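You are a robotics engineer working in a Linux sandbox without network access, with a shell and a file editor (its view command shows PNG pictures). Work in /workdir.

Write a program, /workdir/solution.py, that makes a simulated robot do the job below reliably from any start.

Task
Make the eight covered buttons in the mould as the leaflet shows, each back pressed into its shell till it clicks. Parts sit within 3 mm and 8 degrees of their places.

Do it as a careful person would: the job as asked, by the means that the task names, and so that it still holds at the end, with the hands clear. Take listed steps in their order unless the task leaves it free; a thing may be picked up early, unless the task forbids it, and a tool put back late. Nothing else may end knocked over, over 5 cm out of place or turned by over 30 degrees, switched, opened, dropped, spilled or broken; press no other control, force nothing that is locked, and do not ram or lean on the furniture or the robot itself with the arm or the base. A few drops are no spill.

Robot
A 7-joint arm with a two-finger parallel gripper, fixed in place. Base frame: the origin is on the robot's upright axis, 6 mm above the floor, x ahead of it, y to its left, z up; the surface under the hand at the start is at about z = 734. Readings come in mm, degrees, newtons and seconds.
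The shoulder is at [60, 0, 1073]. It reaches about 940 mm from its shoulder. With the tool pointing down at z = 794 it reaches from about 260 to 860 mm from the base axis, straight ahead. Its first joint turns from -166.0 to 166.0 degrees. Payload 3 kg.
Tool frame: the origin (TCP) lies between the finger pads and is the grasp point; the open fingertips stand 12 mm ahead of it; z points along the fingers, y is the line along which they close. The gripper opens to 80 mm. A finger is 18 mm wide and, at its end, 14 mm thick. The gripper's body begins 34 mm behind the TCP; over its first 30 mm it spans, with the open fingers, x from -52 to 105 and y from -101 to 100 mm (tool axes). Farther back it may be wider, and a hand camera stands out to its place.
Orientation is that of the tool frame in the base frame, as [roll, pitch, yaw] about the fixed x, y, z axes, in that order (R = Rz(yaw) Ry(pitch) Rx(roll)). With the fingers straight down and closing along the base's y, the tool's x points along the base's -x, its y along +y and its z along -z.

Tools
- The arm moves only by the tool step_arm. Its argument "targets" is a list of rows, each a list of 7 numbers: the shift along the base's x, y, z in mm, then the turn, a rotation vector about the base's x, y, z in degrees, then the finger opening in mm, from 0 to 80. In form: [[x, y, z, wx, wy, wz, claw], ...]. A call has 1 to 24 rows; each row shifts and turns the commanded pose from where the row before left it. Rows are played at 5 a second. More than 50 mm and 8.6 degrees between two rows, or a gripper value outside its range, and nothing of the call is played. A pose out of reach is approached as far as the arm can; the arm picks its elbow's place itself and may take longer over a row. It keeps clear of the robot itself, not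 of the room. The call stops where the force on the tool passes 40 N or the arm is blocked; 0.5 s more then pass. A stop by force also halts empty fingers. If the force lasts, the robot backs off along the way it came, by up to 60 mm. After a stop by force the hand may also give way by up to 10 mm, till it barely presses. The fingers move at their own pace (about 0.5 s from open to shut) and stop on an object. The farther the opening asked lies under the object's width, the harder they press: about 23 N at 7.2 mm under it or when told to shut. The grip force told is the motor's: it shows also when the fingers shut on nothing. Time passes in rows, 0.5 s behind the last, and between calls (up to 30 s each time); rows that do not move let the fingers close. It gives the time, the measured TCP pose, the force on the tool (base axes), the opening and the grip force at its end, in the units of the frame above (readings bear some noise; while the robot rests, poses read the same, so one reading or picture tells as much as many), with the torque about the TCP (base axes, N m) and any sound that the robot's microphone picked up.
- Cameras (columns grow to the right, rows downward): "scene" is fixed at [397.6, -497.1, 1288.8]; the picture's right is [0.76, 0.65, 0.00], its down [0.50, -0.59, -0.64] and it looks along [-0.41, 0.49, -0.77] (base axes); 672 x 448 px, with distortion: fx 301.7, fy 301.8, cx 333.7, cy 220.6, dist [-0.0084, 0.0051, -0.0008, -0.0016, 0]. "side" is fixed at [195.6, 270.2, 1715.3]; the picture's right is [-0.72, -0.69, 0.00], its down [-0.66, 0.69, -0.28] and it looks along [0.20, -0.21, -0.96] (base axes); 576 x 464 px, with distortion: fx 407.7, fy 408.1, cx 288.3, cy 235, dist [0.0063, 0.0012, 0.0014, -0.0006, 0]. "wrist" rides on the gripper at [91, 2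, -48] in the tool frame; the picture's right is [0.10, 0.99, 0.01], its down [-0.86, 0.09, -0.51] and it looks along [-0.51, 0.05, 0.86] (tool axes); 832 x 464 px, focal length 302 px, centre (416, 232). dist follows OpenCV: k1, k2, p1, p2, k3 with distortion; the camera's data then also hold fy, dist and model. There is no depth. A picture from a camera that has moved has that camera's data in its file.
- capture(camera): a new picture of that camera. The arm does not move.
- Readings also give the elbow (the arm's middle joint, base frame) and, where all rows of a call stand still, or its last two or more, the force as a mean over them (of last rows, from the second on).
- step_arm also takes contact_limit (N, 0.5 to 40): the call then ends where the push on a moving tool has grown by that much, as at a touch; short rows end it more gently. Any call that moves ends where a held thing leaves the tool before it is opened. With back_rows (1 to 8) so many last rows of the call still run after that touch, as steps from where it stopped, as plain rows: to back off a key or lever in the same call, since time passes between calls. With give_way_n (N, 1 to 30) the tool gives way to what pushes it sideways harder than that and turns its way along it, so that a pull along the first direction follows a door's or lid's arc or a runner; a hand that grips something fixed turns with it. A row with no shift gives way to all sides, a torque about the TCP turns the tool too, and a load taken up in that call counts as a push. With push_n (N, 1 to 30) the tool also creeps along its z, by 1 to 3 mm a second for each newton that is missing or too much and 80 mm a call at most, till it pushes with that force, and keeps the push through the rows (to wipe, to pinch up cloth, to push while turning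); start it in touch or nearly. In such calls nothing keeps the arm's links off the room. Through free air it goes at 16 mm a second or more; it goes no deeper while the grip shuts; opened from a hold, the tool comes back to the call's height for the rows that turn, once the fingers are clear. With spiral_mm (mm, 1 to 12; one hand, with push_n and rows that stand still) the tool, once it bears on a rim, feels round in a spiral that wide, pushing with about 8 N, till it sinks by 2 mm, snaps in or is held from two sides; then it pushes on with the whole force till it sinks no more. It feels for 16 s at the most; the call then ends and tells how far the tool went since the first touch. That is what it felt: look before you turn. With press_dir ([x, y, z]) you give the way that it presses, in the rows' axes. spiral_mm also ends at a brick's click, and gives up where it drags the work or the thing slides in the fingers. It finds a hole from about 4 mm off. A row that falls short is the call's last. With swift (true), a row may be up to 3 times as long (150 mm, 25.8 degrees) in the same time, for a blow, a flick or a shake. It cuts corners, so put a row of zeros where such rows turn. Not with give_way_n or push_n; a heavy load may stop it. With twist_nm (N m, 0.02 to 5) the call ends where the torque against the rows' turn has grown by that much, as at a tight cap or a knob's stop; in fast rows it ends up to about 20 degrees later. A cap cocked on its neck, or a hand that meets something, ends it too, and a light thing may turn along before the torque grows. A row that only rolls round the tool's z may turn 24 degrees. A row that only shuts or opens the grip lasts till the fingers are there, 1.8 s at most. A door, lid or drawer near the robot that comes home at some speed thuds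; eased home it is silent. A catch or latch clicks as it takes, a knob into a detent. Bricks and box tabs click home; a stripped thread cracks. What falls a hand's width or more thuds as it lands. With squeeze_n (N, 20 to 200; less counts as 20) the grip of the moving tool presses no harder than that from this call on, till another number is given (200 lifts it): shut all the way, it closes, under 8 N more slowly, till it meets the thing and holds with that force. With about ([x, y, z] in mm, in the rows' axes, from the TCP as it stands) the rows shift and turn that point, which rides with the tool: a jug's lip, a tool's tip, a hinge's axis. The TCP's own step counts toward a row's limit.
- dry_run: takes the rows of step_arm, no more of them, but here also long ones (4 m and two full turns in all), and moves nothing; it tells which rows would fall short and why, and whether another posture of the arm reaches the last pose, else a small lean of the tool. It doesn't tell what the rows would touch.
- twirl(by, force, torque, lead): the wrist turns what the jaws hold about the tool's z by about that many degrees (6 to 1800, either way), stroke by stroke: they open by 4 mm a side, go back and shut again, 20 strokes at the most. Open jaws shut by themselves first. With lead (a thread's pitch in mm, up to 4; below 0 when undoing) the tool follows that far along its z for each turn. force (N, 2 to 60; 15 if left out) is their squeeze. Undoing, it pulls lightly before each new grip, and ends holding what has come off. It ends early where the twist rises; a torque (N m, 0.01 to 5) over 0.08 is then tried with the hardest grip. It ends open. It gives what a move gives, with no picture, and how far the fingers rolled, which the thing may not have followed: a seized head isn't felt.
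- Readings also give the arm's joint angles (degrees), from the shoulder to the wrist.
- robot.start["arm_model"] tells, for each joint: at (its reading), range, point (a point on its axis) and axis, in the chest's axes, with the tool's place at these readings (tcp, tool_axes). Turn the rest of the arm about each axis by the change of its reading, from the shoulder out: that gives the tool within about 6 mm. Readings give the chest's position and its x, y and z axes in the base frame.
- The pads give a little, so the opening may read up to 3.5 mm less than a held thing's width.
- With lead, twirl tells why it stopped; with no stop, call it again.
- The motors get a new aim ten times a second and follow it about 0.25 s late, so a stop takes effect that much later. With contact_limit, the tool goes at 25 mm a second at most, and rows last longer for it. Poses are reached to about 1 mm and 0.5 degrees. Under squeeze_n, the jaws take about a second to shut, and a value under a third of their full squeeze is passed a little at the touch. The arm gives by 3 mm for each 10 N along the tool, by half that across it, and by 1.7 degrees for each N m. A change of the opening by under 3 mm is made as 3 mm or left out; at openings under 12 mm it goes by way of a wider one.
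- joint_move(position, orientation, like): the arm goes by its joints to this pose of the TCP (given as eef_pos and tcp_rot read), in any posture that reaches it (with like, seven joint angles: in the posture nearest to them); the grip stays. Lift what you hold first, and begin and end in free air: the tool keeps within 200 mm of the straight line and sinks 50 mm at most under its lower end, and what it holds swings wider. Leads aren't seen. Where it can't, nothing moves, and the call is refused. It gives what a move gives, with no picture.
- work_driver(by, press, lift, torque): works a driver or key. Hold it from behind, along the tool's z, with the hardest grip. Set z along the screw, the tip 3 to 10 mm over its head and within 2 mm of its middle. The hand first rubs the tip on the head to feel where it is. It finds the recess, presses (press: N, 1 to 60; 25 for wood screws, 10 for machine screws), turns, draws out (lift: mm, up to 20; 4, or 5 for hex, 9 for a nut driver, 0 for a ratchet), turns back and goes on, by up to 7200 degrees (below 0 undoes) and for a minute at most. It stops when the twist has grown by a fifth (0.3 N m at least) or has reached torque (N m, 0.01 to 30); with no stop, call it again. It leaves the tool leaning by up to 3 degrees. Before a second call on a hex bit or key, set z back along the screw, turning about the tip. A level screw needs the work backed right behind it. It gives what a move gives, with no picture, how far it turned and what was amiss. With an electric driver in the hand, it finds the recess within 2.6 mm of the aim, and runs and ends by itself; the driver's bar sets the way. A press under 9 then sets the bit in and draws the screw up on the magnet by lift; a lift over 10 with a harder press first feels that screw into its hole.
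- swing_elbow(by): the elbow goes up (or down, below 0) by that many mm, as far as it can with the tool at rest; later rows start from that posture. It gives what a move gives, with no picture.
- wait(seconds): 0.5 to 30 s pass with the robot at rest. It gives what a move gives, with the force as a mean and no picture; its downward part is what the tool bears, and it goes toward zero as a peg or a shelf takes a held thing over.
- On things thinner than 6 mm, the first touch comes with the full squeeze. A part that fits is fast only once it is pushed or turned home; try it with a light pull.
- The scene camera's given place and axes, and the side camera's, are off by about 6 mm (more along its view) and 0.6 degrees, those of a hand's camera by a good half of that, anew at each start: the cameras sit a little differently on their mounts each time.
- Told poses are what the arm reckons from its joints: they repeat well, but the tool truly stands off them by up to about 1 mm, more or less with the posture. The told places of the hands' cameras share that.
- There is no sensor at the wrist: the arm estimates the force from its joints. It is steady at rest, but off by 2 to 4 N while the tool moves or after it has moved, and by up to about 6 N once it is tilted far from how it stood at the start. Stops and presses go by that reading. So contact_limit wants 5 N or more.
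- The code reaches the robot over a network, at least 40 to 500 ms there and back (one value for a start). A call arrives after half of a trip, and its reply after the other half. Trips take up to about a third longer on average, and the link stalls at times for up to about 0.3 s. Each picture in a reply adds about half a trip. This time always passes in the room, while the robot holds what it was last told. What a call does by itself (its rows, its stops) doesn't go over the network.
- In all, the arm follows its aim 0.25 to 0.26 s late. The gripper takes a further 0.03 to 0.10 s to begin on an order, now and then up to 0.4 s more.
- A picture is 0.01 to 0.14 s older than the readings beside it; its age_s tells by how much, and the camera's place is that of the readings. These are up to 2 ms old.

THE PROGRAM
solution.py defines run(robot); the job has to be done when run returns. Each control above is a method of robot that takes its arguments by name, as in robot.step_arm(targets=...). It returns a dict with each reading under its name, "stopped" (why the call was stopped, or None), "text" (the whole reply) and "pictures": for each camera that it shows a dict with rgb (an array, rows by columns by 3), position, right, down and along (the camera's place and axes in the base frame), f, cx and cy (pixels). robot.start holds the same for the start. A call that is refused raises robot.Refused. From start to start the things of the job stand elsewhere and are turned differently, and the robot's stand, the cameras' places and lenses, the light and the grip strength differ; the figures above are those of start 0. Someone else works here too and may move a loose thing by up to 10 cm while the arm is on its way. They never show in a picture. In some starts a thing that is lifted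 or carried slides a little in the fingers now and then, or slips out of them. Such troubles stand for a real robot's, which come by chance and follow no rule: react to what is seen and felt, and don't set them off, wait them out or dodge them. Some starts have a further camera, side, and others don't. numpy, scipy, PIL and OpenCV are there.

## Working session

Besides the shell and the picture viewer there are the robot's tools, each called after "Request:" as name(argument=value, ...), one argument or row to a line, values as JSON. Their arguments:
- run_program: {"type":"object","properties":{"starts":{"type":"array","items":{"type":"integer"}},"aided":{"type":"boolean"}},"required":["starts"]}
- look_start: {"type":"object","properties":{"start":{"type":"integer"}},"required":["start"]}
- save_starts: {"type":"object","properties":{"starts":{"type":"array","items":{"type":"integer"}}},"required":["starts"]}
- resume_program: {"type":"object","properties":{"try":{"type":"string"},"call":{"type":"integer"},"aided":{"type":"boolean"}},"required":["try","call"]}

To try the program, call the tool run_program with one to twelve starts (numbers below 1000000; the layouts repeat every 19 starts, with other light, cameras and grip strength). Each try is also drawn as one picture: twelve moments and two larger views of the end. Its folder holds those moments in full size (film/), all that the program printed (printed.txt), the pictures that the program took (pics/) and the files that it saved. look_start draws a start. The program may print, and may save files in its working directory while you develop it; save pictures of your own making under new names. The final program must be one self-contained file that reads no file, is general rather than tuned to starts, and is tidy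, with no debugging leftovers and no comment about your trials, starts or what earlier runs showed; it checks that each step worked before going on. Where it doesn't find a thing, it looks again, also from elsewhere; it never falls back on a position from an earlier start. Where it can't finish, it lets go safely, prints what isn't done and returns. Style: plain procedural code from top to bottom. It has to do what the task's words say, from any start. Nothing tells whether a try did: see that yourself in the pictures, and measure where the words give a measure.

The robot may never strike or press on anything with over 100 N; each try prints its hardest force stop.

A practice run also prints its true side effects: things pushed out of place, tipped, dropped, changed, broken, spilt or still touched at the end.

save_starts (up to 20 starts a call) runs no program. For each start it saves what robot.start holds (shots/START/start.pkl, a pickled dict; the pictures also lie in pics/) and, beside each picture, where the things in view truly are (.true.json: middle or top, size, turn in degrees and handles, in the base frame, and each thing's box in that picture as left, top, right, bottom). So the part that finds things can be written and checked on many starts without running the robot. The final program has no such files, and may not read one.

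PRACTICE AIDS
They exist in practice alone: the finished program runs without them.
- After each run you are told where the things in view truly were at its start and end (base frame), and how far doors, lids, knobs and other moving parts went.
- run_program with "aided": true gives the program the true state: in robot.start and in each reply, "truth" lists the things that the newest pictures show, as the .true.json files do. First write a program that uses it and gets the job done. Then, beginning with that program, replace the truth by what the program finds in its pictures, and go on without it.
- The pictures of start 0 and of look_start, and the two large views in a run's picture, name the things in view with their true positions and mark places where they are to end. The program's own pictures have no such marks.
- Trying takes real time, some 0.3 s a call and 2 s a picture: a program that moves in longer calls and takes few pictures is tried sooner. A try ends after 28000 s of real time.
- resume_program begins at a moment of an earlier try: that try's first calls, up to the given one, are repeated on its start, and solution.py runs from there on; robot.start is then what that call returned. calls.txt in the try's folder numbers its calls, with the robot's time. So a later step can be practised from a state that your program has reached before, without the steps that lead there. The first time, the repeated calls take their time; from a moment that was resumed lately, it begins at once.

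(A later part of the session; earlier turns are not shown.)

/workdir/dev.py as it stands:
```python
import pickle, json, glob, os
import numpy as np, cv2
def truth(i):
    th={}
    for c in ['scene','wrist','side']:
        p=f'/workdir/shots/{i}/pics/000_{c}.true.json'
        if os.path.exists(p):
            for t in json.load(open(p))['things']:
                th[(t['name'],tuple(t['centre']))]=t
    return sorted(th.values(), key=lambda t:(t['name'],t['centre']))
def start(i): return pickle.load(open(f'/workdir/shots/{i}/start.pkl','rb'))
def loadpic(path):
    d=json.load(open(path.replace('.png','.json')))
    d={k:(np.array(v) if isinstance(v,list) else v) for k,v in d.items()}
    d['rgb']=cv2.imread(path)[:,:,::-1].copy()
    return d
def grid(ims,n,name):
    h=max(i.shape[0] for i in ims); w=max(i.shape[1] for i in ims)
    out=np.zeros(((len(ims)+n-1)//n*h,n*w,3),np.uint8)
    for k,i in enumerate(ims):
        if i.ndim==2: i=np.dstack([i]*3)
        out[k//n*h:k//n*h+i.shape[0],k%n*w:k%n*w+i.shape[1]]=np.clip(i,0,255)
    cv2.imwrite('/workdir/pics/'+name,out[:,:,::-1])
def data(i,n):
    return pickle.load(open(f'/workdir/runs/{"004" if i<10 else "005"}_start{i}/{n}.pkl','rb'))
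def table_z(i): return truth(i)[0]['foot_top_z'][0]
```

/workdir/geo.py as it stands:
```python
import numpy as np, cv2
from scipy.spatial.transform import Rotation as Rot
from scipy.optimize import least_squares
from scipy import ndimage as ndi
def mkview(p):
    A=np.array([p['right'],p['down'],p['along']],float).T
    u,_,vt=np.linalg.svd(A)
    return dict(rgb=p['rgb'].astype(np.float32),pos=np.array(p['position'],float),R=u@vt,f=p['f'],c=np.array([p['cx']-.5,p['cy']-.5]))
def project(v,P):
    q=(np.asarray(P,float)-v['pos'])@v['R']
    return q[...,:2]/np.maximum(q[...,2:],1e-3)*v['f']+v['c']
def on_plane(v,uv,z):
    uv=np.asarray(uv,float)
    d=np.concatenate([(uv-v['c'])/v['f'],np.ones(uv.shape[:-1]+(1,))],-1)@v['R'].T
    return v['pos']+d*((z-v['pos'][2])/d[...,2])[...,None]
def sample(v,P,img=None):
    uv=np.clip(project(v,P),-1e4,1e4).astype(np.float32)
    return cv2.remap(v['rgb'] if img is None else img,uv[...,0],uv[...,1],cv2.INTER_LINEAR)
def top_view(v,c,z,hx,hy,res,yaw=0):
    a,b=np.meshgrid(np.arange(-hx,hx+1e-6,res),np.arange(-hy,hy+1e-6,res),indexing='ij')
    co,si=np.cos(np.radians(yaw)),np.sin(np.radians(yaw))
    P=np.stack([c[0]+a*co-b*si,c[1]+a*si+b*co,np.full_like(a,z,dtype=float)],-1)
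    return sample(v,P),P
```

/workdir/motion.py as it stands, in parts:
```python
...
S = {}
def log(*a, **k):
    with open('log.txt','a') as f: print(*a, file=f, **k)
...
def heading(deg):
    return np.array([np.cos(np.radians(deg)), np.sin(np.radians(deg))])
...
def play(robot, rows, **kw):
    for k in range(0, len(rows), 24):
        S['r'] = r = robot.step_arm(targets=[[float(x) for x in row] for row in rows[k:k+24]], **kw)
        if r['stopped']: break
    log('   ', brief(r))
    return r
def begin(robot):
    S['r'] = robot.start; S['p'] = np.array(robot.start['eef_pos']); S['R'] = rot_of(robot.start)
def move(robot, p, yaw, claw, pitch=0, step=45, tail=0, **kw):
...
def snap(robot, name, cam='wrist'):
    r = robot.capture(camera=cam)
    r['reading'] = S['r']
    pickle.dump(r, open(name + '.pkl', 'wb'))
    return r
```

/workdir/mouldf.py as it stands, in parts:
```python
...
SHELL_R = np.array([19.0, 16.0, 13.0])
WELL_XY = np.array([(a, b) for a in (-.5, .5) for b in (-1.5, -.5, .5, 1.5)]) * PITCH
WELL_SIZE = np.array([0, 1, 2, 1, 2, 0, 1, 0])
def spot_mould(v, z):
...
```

View /workdir/pics/t.png

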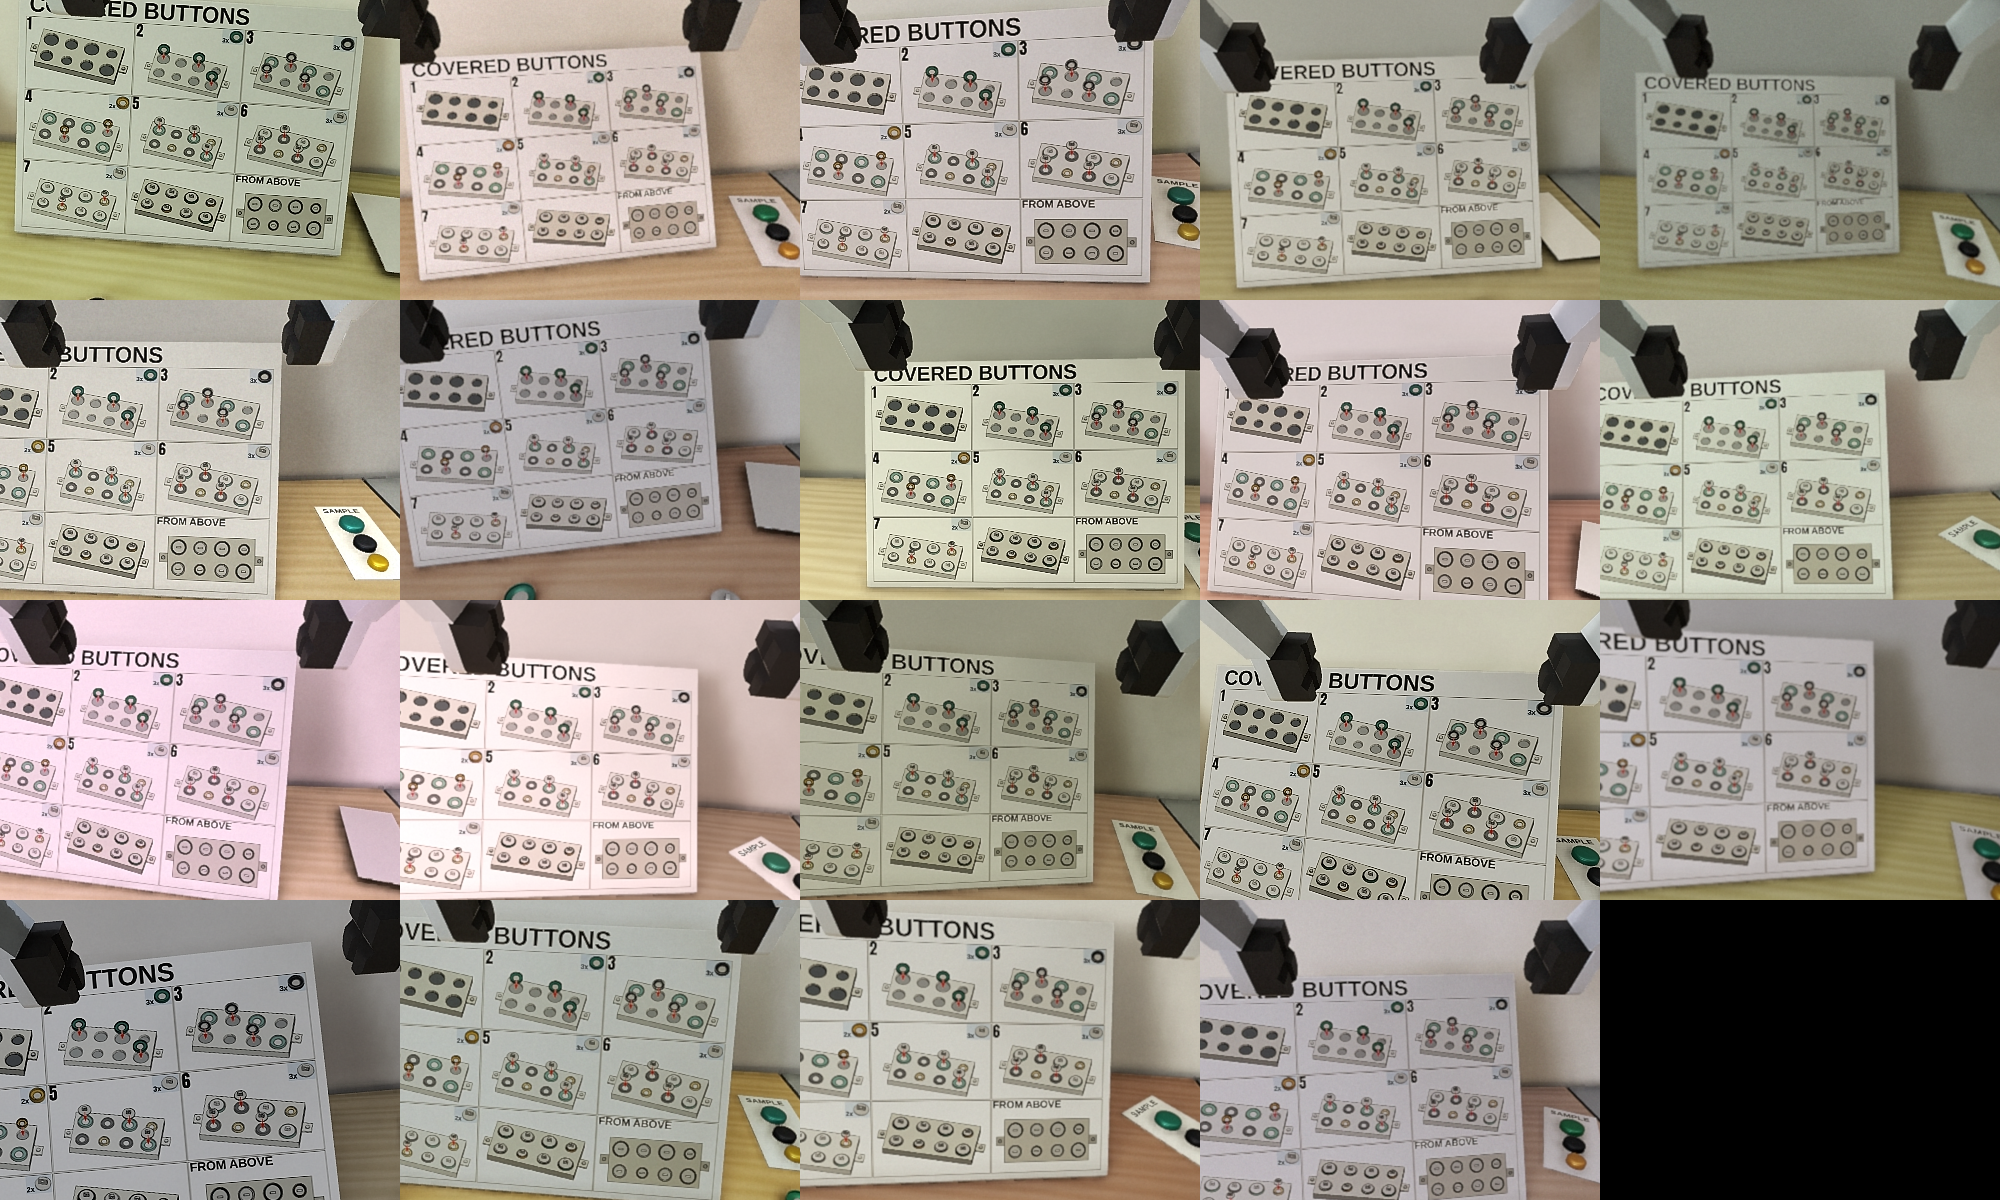

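View /workdir/pics/u.png

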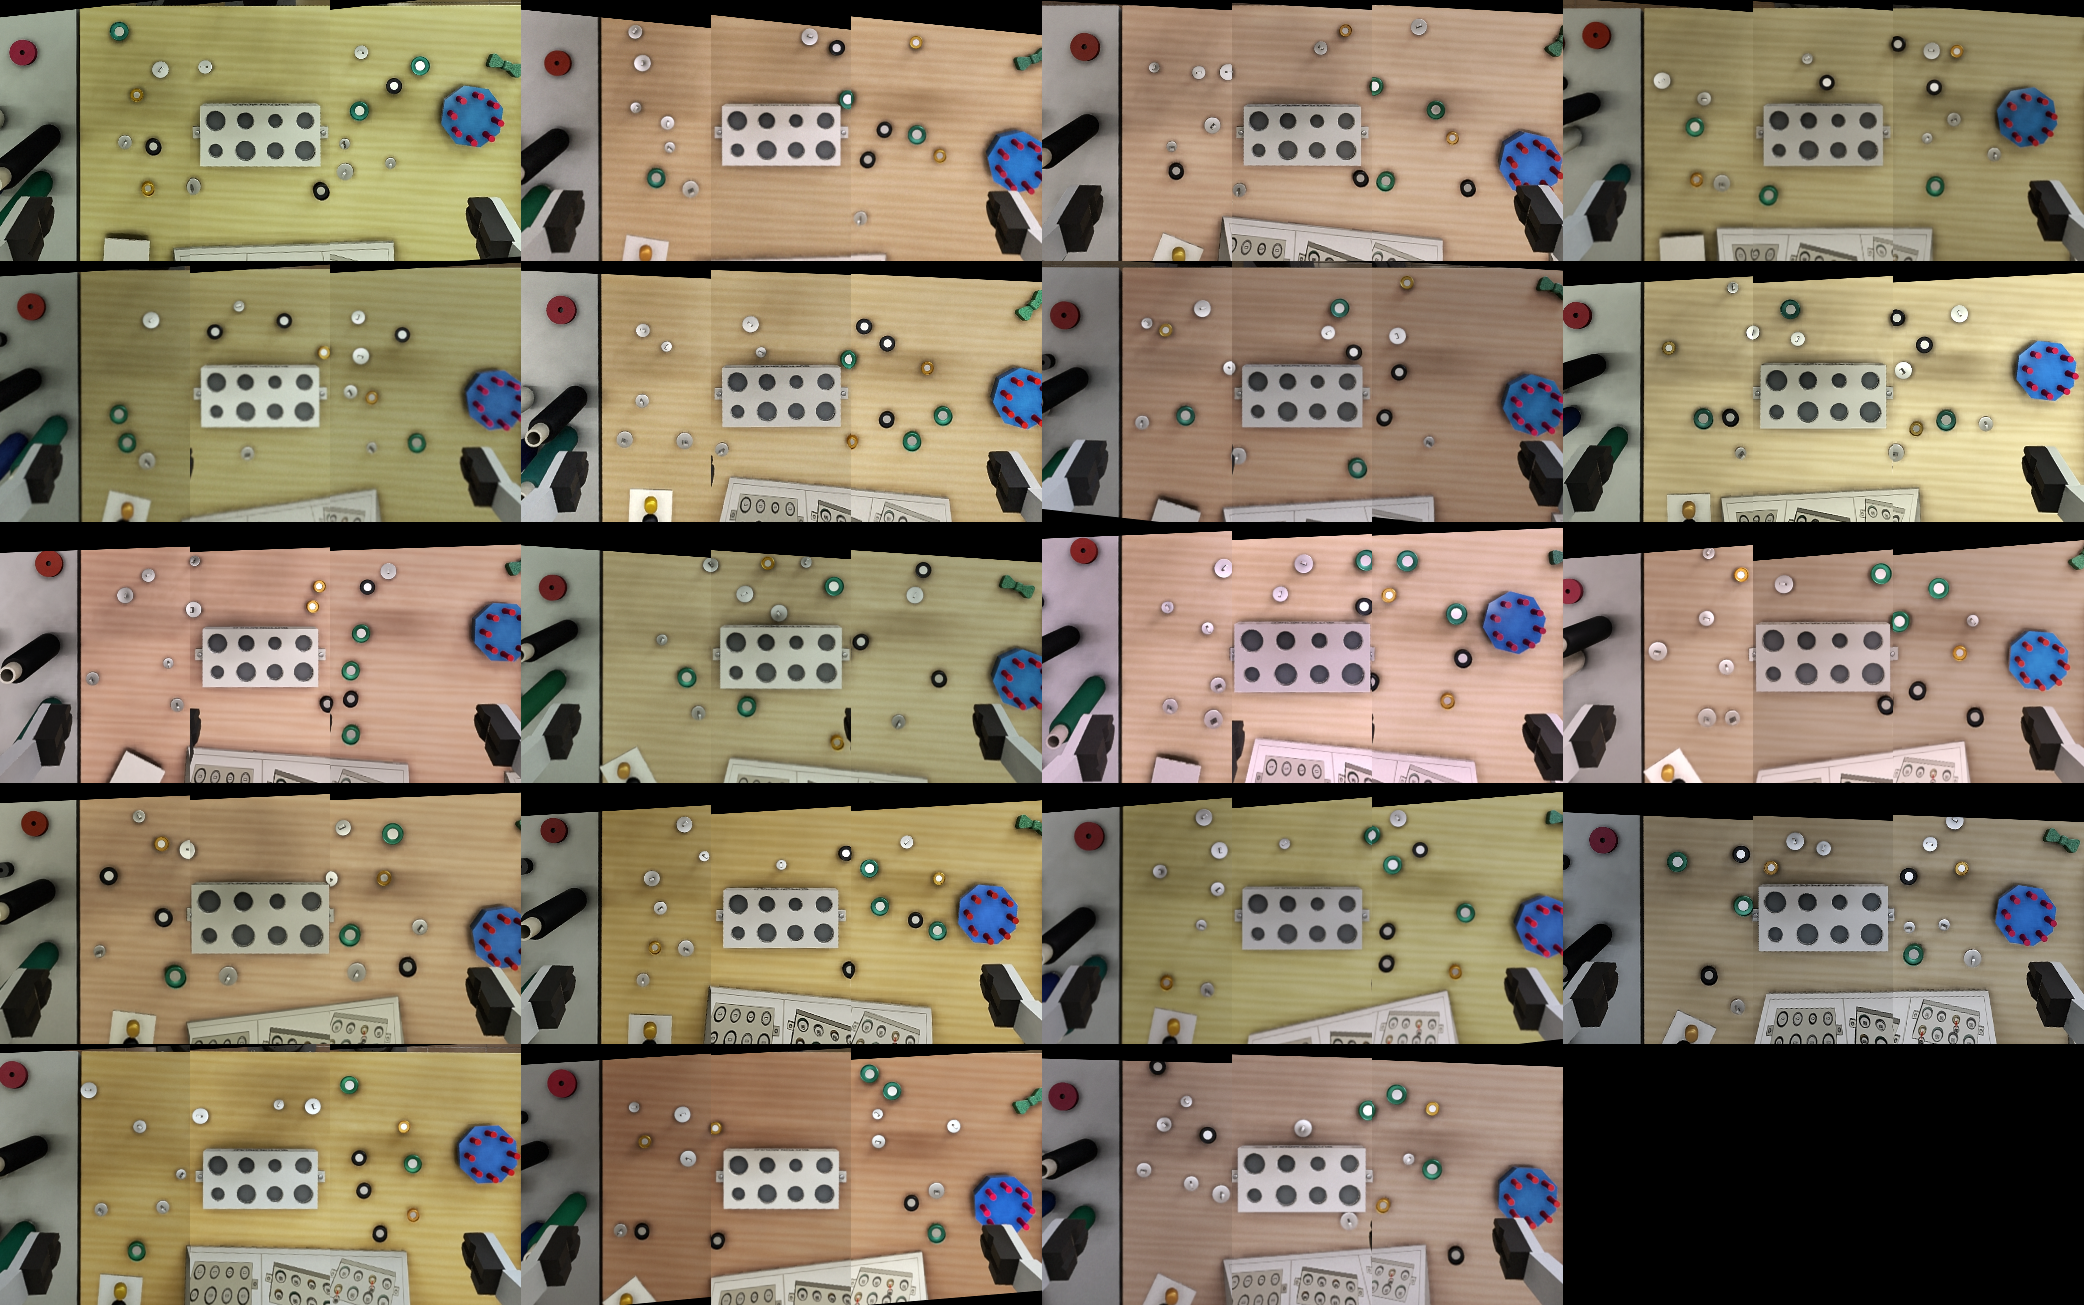

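```bash
cd /workdir; cat > cal0.py <<'EOF'
from dev import *; from geo import *
exec(open('mouldf.py').read())
np.set_printoptions(precision=2,suppress=True,linewidth=200)
def rot_of(r): return Rot.from_euler('xyz', r['tcp_rot'], degrees=True).as_matrix()
def find_edges(img, uv, n, reach):
    t=np.arange(-reach-1,reach+1.01,.25)
    q=(uv[:,None]+t[None,:,None]*n[:,None])
    tan=n[:,::-1]*[1,-1]
    prof=sum(ndi.map_coordinates(img,(q+k*tan[:,None]).transpose(2,0,1)[::-1],order=1) for k in (-1,0,1))/3
    g=-ndi.gaussian_filter1d(prof,2.4,axis=1,order=1)*4
    k=g[:,4:-4].argmax(1)+4; i=np.arange(len(k))
    a,b,c=g[i,k-1],g[i,k],g[i,k+1]
    off=t[k]+.25*np.clip(.5*(a-c)/np.minimum(a-2*b+c,-1e-6),-1,1)
    ok=(b>3)&(k>4)&(k<len(t)-5)&(q.min(1)>2).all(1)&(q.max(1)<np.array(img.shape[::-1])-3).all(1)
    return uv+off[:,None]*n,ok
ang=np.arange(48)*np.pi/24
def model(c=1.3,dr=1.0,W=(58,116)):
    P=[];N=[];K=[]
    for s in (-1,1):
        for t in np.linspace(-110,110,80): P.append((s*W[0],t,0));N.append((s,0,0));K.append(0)
        for t in np.linspace(-54,54,50):
            if abs(t)>20: P.append((t,s*W[1],0));N.append((0,s,0));K.append(0)
    for w,k in zip(WELL_XY,WELL_SIZE):
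        for a in ang:
            d=np.array([np.cos(a),np.sin(a)]); P.append((*(w+(SHELL_R[k]+dr)*d),-c));N.append((*-d,0));K.append(1)
    return np.array(P),np.array(N),np.array(K)
def load(i,names):
    ds=[data(i,n) for n in names]; vs=[mkview(d['pictures']['wrist']) for d in ds]
    mp=np.array([rot_of(d['reading']).T@(v['pos']-d['reading']['eef_pos']) for d,v in zip(ds,vs)])
    mr=Rot.from_matrix([rot_of(d['reading']).T@v['R'] for d,v in zip(ds,vs)])
    sd=(mp.std(0),(mr*mr.mean().inv()).as_rotvec(degrees=True).std(0))
    mp=mp.mean(0);mr=mr.mean().as_matrix()
    for v in vs: v['Rt']=v['R']@mr.T; v['pt']=v['pos']-v['Rt']@mp
    return vs,mp,mr,sd
def calib(i,names,free=False):
    vs,mp,mr,sd=load(i,names)
    ms=[spot_mould(v,table_z(i)+23) for v in vs]
    m=[m for m in ms if m][0]
    def cams(x):
        return [dict(v,pos=v['pt']+v['Rt']@(mp+x[:3]),R=v['Rt']@Rot.from_rotvec(x[3:6],degrees=True).as_matrix()@mr) for v in vs]
    def RM(x): return Rot.from_euler('xyz',[x[11],x[12],x[9]],degrees=True).as_matrix()
    def world(x,P): return x[6:9]+x[10]*P@RM(x).T
    x=np.r_[np.zeros(6),m['xy'],m['z'],m['yaw'],m['scale'],0,0,0, 1.3,1,58,116]
    x0=x.copy()
    def prior(x): return np.r_[x[:3]/4,x[3:6]/.5,x[11:13]/.1,x[13]/.3,(x[14:]-x0[14:])/(1 if free else .001)]
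    def f0(x):
        return np.r_[np.concatenate([(project(v,world(x,np.c_[WELL_XY,np.full(8,-1.5)]))-m['px'])[m['hit']].ravel() for v,m in zip(cams(x),ms) if m]),prior(x)]
    x=least_squares(f0,x,loss='soft_l1').x
    for reach in (4,2):
        P,N,K=model(x[14],x[15],x[16:18]); obs=[]
        for v in cams(x):
            Q=world(x,P); Nw=N@RM(x).T; d=Q-v['pos']; sl=(d*Nw).sum(1)/-d[:,2]
            uv=project(v,Q); t=project(v,Q+.1*np.cross([0,0,1],Nw))-uv; n=t[:,::-1]*[1,-1]; n/=np.linalg.norm(n,axis=1)[:,None]
            n*=np.sign(((project(v,Q+Nw)-uv)*n).sum(1))[:,None]
            e,ok=find_edges(v['rgb'].mean(2)*.5+.5*v['rgb'][...,2],uv,n,reach)
            ok&=np.where(K==0,sl>.02,(sl>.0)&(sl<.9))
            obs.append((ok,e[ok],n[ok]))
        def f1(x):
            Q=world(x,model(x[14],x[15],x[16:18])[0] if free else P)
            return np.r_[np.concatenate([((project(v,Q[ok])-e)*n).sum(1)+x[13] for v,(ok,e,n) in zip(cams(x),obs)]),prior(x)]
        x=least_squares(f1,x,loss='soft_l1',f_scale=.5,x_scale='jac').x
    r=f1(x)[:-13]
    return x,r,cams(x),mp+x[:3],Rot.from_rotvec(x[3:6],degrees=True).as_matrix()@mr,sd
if __name__=='__main__':
    for i in range(0,19,2):
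        x,r,_,_,_,sd=calib(i,['s0','c0','c1','c2','c3','c4'],True)
        print(i,x[:6],'h',(x[8]-table_z(i)).round(1),x[10].round(3),x[11:],len(r),np.median(abs(r)).round(2),*sd)
EOF
time python cal0.py
```

```text
0 [-0.17 -0.74  2.33  0.27  0.14  0.38] h 19.5 0.963 [  0.02  -0.03  -0.15   1.69   0.36  58.12 116.13] 2002 0.11 [0.16 0.15 0.07] [0.06 0.03 0.04]
2 [-2.42 -3.52  4.61  0.05 -0.1  -0.13] h 18.5 0.933 [  0.11  -0.12   0.1    1.84   0.47  57.96 115.91] 2006 0.19 [0.15 0.11 0.14] [0.09 0.08 0.02]
4 [-0.38  0.46 -1.81  0.19 -0.24 -0.02] h 18.0 0.964 [  0.03  -0.14   0.18   1.5    0.39  58.12 116.21] 2027 0.13 [0.21 0.16 0.18] [0.05 0.05 0.05]
6 [-2.38 -2.91  0.76 -0.04 -0.29  0.04] h 18.8 0.972 [  0.01  -0.15   0.16   1.69   0.4   58.01 116.1 ] 2002 0.13 [0.14 0.24 0.13] [0.03 0.04 0.05]
8 [-0.84 -4.2  -0.98 -0.04 -0.02  0.04] h 18.2 0.939 [ -0.01  -0.06   0.09   1.81   0.43  57.99 116.05] 1972 0.14 [0.23 0.12 0.07] [0.03 0.03 0.02]
10 [-1.91 -5.    3.96 -0.22  0.02  0.26] h 22.2 1.07 [  0.11  -0.05   0.05   1.91   0.38  57.93 115.89] 1940 0.15 [0.26 0.19 0.11] [0.05 0.03 0.06]
12 [-3.44  0.1   4.16  0.04 -0.26  0.46] h 21.4 1.083 [  0.03  -0.11   0.07   1.75   0.41  58.02 116.04] 1940 0.11 [0.15 0.12 0.11] [0.03 0.04 0.06]
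14 [-3.13 -0.31 -1.47 -0.35  0.02 -0.58] h 19.6 0.966 [ -0.02  -0.16   0.12   1.64   0.32  58.07 116.16] 2010 0.13 [0.23 0.07 0.1 ] [0.04 0.06 0.05]
16 [ 1.58 -0.02 -2.44 -0.19 -0.12 -0.44] h 20.0 0.932 [ -0.12  -0.07   0.09   1.67   0.42  58.03 116.13] 2016 0.12 [0.22 0.09 0.19] [0.06 0.07 0.06]
18 [-4.1   2.62 -0.22 -0.18 -0.37  0.31] h 20.6 1.027 [ -0.02  -0.12   0.32   1.88   0.5   57.8  115.87] 1967 0.15 [0.22 0.18 0.14] [0.04 0.06 0.04]
real	0m22.407s
user	0m27.207s
sys	0m0.527s
```

```bash
cd /workdir; sed -i 's/0,0,0, 1.3,1,58,116/0,0,0, 1.7,.4,58,116/' cal0.py; cat > t1.py <<'EOF'
from cal0 import *
out={};ims=[]
for i in range(19):
    x,r,vs,mp,mr,sd=calib(i,['s0','c0','c1','c2','c3','c4'])
    out[i]=(x,mp,mr)
    v=dict(vs[1],pos=mp,R=mr,rgb=np.mean([v['rgb'] for v in vs],0))
    z,y=np.meshgrid(np.arange(20,-20,-.1),np.r_[np.arange(-62,-32,.1),np.arange(32,62,.1)],indexing='ij')
    im=sample(v,np.stack([z*0+8.8,y,z],-1)); g=im.mean(2)
    def edge(p,c,s):
        d=s*ndi.gaussian_filter1d(p,2,order=1); return c[d.argmax()]
    zz=z[:,0];yy=y[0]
    yl=edge(g[150:230,90:200].mean(0),yy[90:200],-1); yr=edge(g[150:230,400:510].mean(0),yy[400:510],1)
    zl=edge(g[30:150,160:190].mean(1),zz[30:150],-1); zr=edge(g[30:150,410:440].mean(1),zz[30:150],-1)
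    print(i,x[:6],'h',(x[8]-table_z(i)-20*x[10]).round(1),np.array([(yl+yr)/2,(yr-yl)/2,(zl+zr)/2,zl-zr]))
    im[80,::4]=(255,0,0);im[::4,220]=(255,0,0);im[::4,380]=(255,0,0)
    ims.append(im**.6*255**.4)
pickle.dump(out,open('cal0.pkl','wb'))
grid(ims[:6],3,'t.png')
EOF
python t1.py
```

```text
0 [-0.19 -0.75  2.47  0.27  0.12  0.36] h 0.3 [ 0.   49.6  10.15  0.1 ]
1 [ 1.42 -3.36  3.52  0.21 -0.25 -0.02] h -1.0 [ 0.05 49.05 10.6   0.2 ]
2 [-2.49 -3.52  4.59  0.06 -0.08 -0.13] h -0.2 [ 0.  49.3  9.8 -0.2]
3 [ 1.83 -5.32 -1.85 -0.07  0.12  0.23] h -0.5 [-0.05 49.35  9.5   0.  ]
4 [-0.38  0.46 -1.75  0.2  -0.26 -0.03] h -1.1 [ 0.15 49.25 10.25  0.3 ]
5 [ 2.59 -3.47 -0.1  -0.1  -0.27  0.24] h 0.1 [ 0.  49.6  9.7  0. ]
6 [-2.36 -2.91  0.7  -0.04 -0.28  0.05] h -0.6 [ 0.1  49.5  10.25  0.1 ]
7 [ 1.    1.88 -1.18 -0.38  0.39  0.08] h -0.1 [-0.15 49.45  9.55  0.5 ]
8 [-0.87 -4.2  -1.06 -0.04 -0.    0.04] h -0.6 [ 0.15 49.35 10.15 -0.1 ]
9 [ 3.97  0.54 -4.49  0.18 -0.07  0.  ] h -0.5 [ 0.2 49.1 10.7 -0.2]
10 [-1.96 -5.01  4.01 -0.22  0.03  0.26] h 0.7 [ 0.2  49.5   9.55  0.3 ]
11 [ 0.47 -0.44 -1.61  0.13 -0.09  0.29] h -1.1 [-0.2  49.3   9.95  0.1 ]
12 [-3.45  0.1   4.14  0.04 -0.26  0.46] h -0.2 [ 0.1  49.3  10.15 -0.1 ]
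13 [-0.7  -2.88 -1.01 -0.09  0.23  0.08] h 0.1 [-0.1  49.7   9.25 -0.5 ]
14 [-3.08 -0.3  -1.4  -0.35 -0.   -0.57] h 0.3 [-0.2 49.4  9.8 -0.2]
15 [-1.3   1.37 -0.52  0.19 -0.05  0.04] h 0.1 [-0.05 49.45  9.85  0.1 ]
16 [ 1.6  -0.01 -2.49 -0.2  -0.12 -0.43] h 1.4 [ 0.   49.4   8.45 -0.5 ]
17 [ 0.65  0.34 -1.68  0.06 -0.44 -0.06] h -0.5 [ 0.25 49.35  9.35 -0.5 ]
18 [-4.18  2.63 -0.44 -0.19 -0.3   0.33] h 0.0 [-0.25 49.35 10.1   0.2 ]
```

View /workdir/pics/t.png

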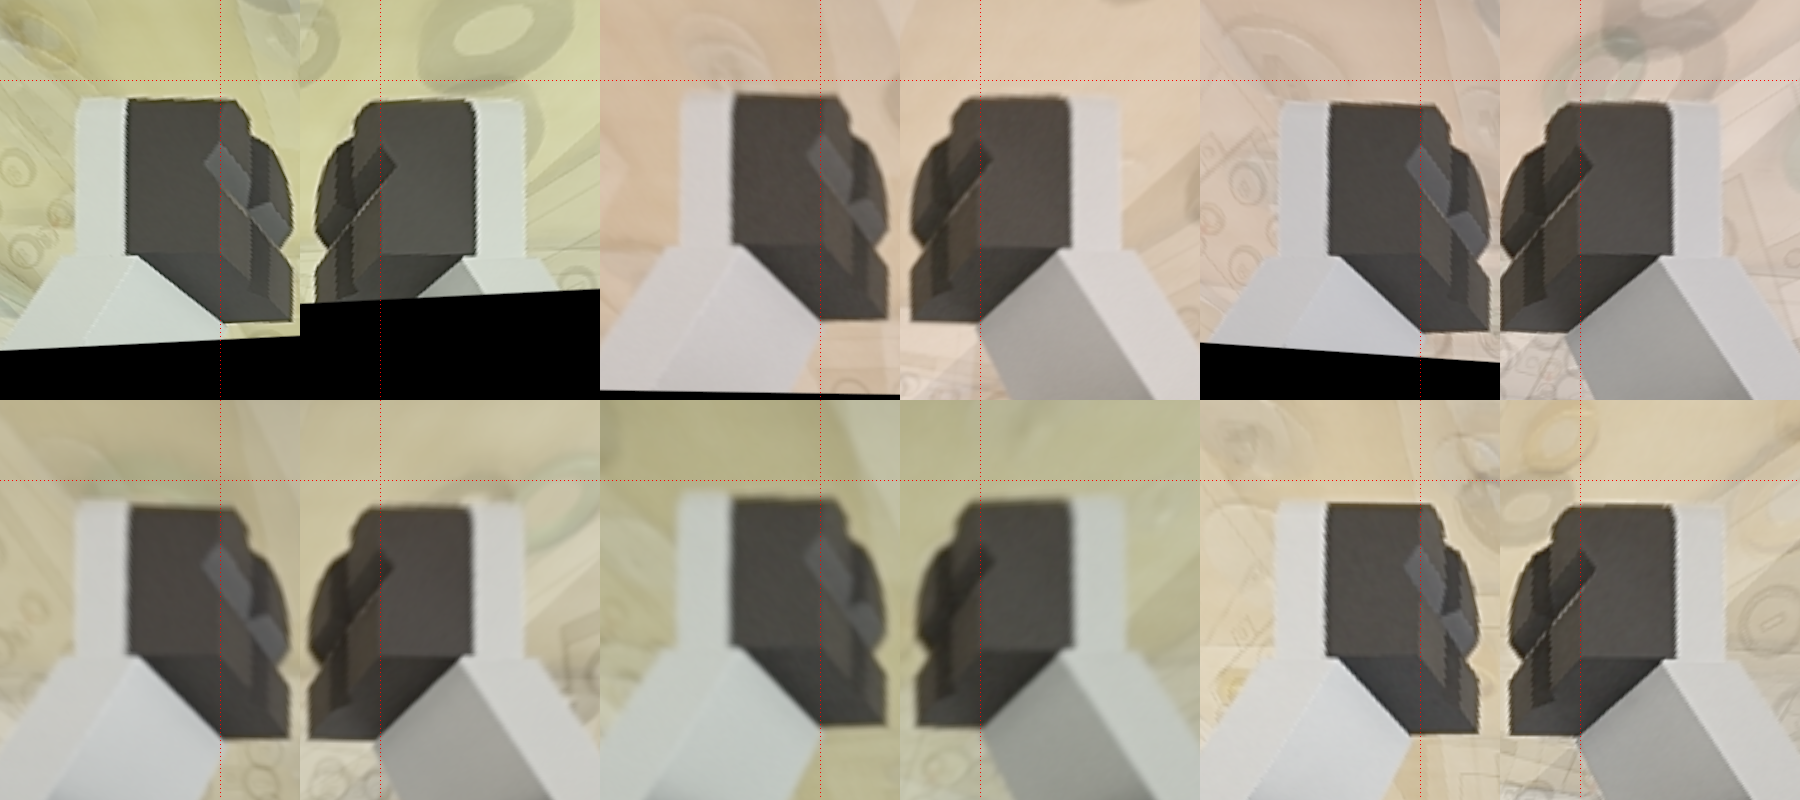

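```bash
cd /workdir; python -c "
import pickle;print(pickle.load(open('cal0.pkl','rb'))[0][0][6:11].tolist())"
cat geo.py mouldf.py motion.py > solution.py; python -c "
import pickle;print('MX=',pickle.load(open('cal0.pkl','rb'))[0][0][6:11].tolist())" >> solution.py; cat >> solution.py <<'EOF'
def fine(robot,p,yaw,claw):
    move(robot,p,yaw,claw)
    for k in range(4):
        if np.abs(np.array(p)-S['r']['eef_pos']).max()<.25: break
        move(robot,p,yaw,claw)
def run(robot):
    begin(robot)
    mx,my,mz,myaw,s=MX
    W=[np.array([mx,my])+s*(a*heading(myaw)+b*heading(myaw+90)) for a,b in WELL_XY]
    tz=mz-20*s
    log('mz',mz,'tz',tz)
    fine(robot,[mx,my,mz+16],myaw,0)
    for k in range(10):
        play(robot,[[0,0,-1,0,0,0,0],[0]*7,[0]*7])
        if S['r']['wrist_force'][2]>10: break
    fine(robot,[mx,my,mz+20],myaw,0)
    r=play(robot,[[0,0,-1,0,0,0,0]]*14,contact_limit=6); log(r['text'])
    play(robot,[[0]*7]*3)
    move(robot,[mx,my,mz+50],myaw,50)
    for n,(xy,w,d) in enumerate([((420,169),7,36.5),((354,-274),4,25)]):
        y=myaw
        move(robot,[*xy,mz+40],y,d+10)
        fine(robot,[*xy,tz+16],y,d+10); snap(robot,f'a{n}')
        r=play(robot,[[0]*6+[d-8]]); log(r['text'])
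        move(robot,[*xy,mz+30],y,d-8); snap(robot,f'b{n}')
        move(robot,[*W[w],mz+30],y,d-8)
        fine(robot,[*W[w],mz+19],y,d-8); snap(robot,f'c{n}')
        move(robot,[*W[w],mz+12.5],y,d-8,step=1.5,contact_limit=8); snap(robot,f'd{n}')
        play(robot,[[0]*6+[d+5]])
        move(robot,[*W[w],mz+40],y,d+5); snap(robot,f'e{n}')
    for n,(xy,w,y) in enumerate([((309,-224),7,139),((483,134),4,12)]):
        move(robot,[*xy,mz+40],y,16)
        fine(robot,[*xy,tz+17],y,16); snap(robot,f'f{n}')
        r=play(robot,[[0]*7]); log(r['text'])
        move(robot,[*xy,mz+40],y,0); snap(robot,f'g{n}')
        y=myaw+90
        move(robot,[*W[w],mz+40],y,0)
        fine(robot,[*W[w],mz+25],y,0); snap(robot,f'h{n}')
        for k in range(20):
            r=play(robot,[[0,0,-1,0,0,0,0],[0]*7,[0]*7])
            if 'click' in r['text']: log(r['text'])
            if r['wrist_force'][2]>29 or r['stopped']: break
        snap(robot,f'i{n}')
        play(robot,[[0,0,1,0,0,0,0],[0]*7,[0]*7])
        play(robot,[[0]*6+[12]])
        move(robot,[*W[w],mz+40],y,12); snap(robot,f'j{n}')
    move(robot,[mx,my,mz+60],myaw,80); snap(robot,'k')
EOF
```

```text
[447.5906294320373, -34.077197775174156, 753.5419065460541, -4.816750820144698, 0.963336324464437]
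```

Request:
run_program(
  starts=[0],
  aided=true,
)

```text
start 0: the program ran to its end; ended at 165 s after 138 calls; force stops 1, the hardest at 40 N; side effects: none; picture: runs/006_start0/film.png
truly, at the start (base frame, mm): large button shell middle [343.0, 293.0, 740.0], turned -103.0 degrees; medium button shell middle [456.0, -250.0, 740.0], turned -79.0 degrees; large button shell middle [228.0, -297.0, 740.0], turned -133.0 degrees; small button shell middle [354.0, -274.0, 740.0], turned 131.0 degrees; medium button shell middle [568.0, 74.0, 740.0], turned 76.0 degrees; small button shell middle [536.0, -267.0, 740.0], turned 147.0 degrees; medium button shell middle [377.0, 240.0, 740.0], turned -74.0 degrees; large button shell middle [420.0, 169.0, 740.0], turned 65.0 degrees; large button back middle [538.0, 130.0, 741.0], turned -30.0 degrees; medium button back middle [307.0, 181.0, 741.0], turned 59.0 degrees; large button back middle [309.0, -224.0, 741.0], turned -41.0 degrees; small button back middle [528.0, 220.0, 741.0], turned 168.0 degrees; medium button back middle [444.0, -304.0, 741.0], turned -35.0 degrees; small button back middle [483.0, 134.0, 741.0], turned 12.0 degrees; medium button back middle [310.0, -131.0, 741.0], turned 88.0 degrees; large button back middle [542.0, -175.0, 741.0], turned -162.0 degrees
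truly, at the end (base frame, mm): large button shell middle [343.0, 293.0, 740.0], turned -103.0 degrees; medium button shell middle [456.0, -250.0, 740.0], turned -79.0 degrees; large button shell middle [228.0, -297.0, 740.0], turned -133.0 degrees; small button shell middle [469.0, -119.0, 753.0], turned 130.0 degrees; medium button shell middle [568.0, 74.0, 740.0], turned 76.0 degrees; small button shell middle [536.0, -267.0, 740.0], turned 147.0 degrees; medium button shell middle [377.0, 240.0, 740.0], turned -74.0 degrees; large button shell middle [482.0, 47.0, 753.0], turned 68.0 degrees; large button back middle [538.0, 130.0, 741.0], turned -30.0 degrees; medium button back middle [307.0, 181.0, 741.0], turned 59.0 degrees; large button back middle [482.0, 47.0, 762.0], turned -95.0 degrees; small button back middle [528.0, 220.0, 741.0], turned 168.0 degrees; medium button back middle [444.0, -304.0, 741.0], turned -35.0 degrees; small button back middle [469.0, -119.0, 762.0], turned 85.0 degrees; medium button back middle [310.0, -131.0, 741.0], turned 88.0 degrees; large button back middle [542.0, -175.0, 741.0], turned -162.0 degrees
```

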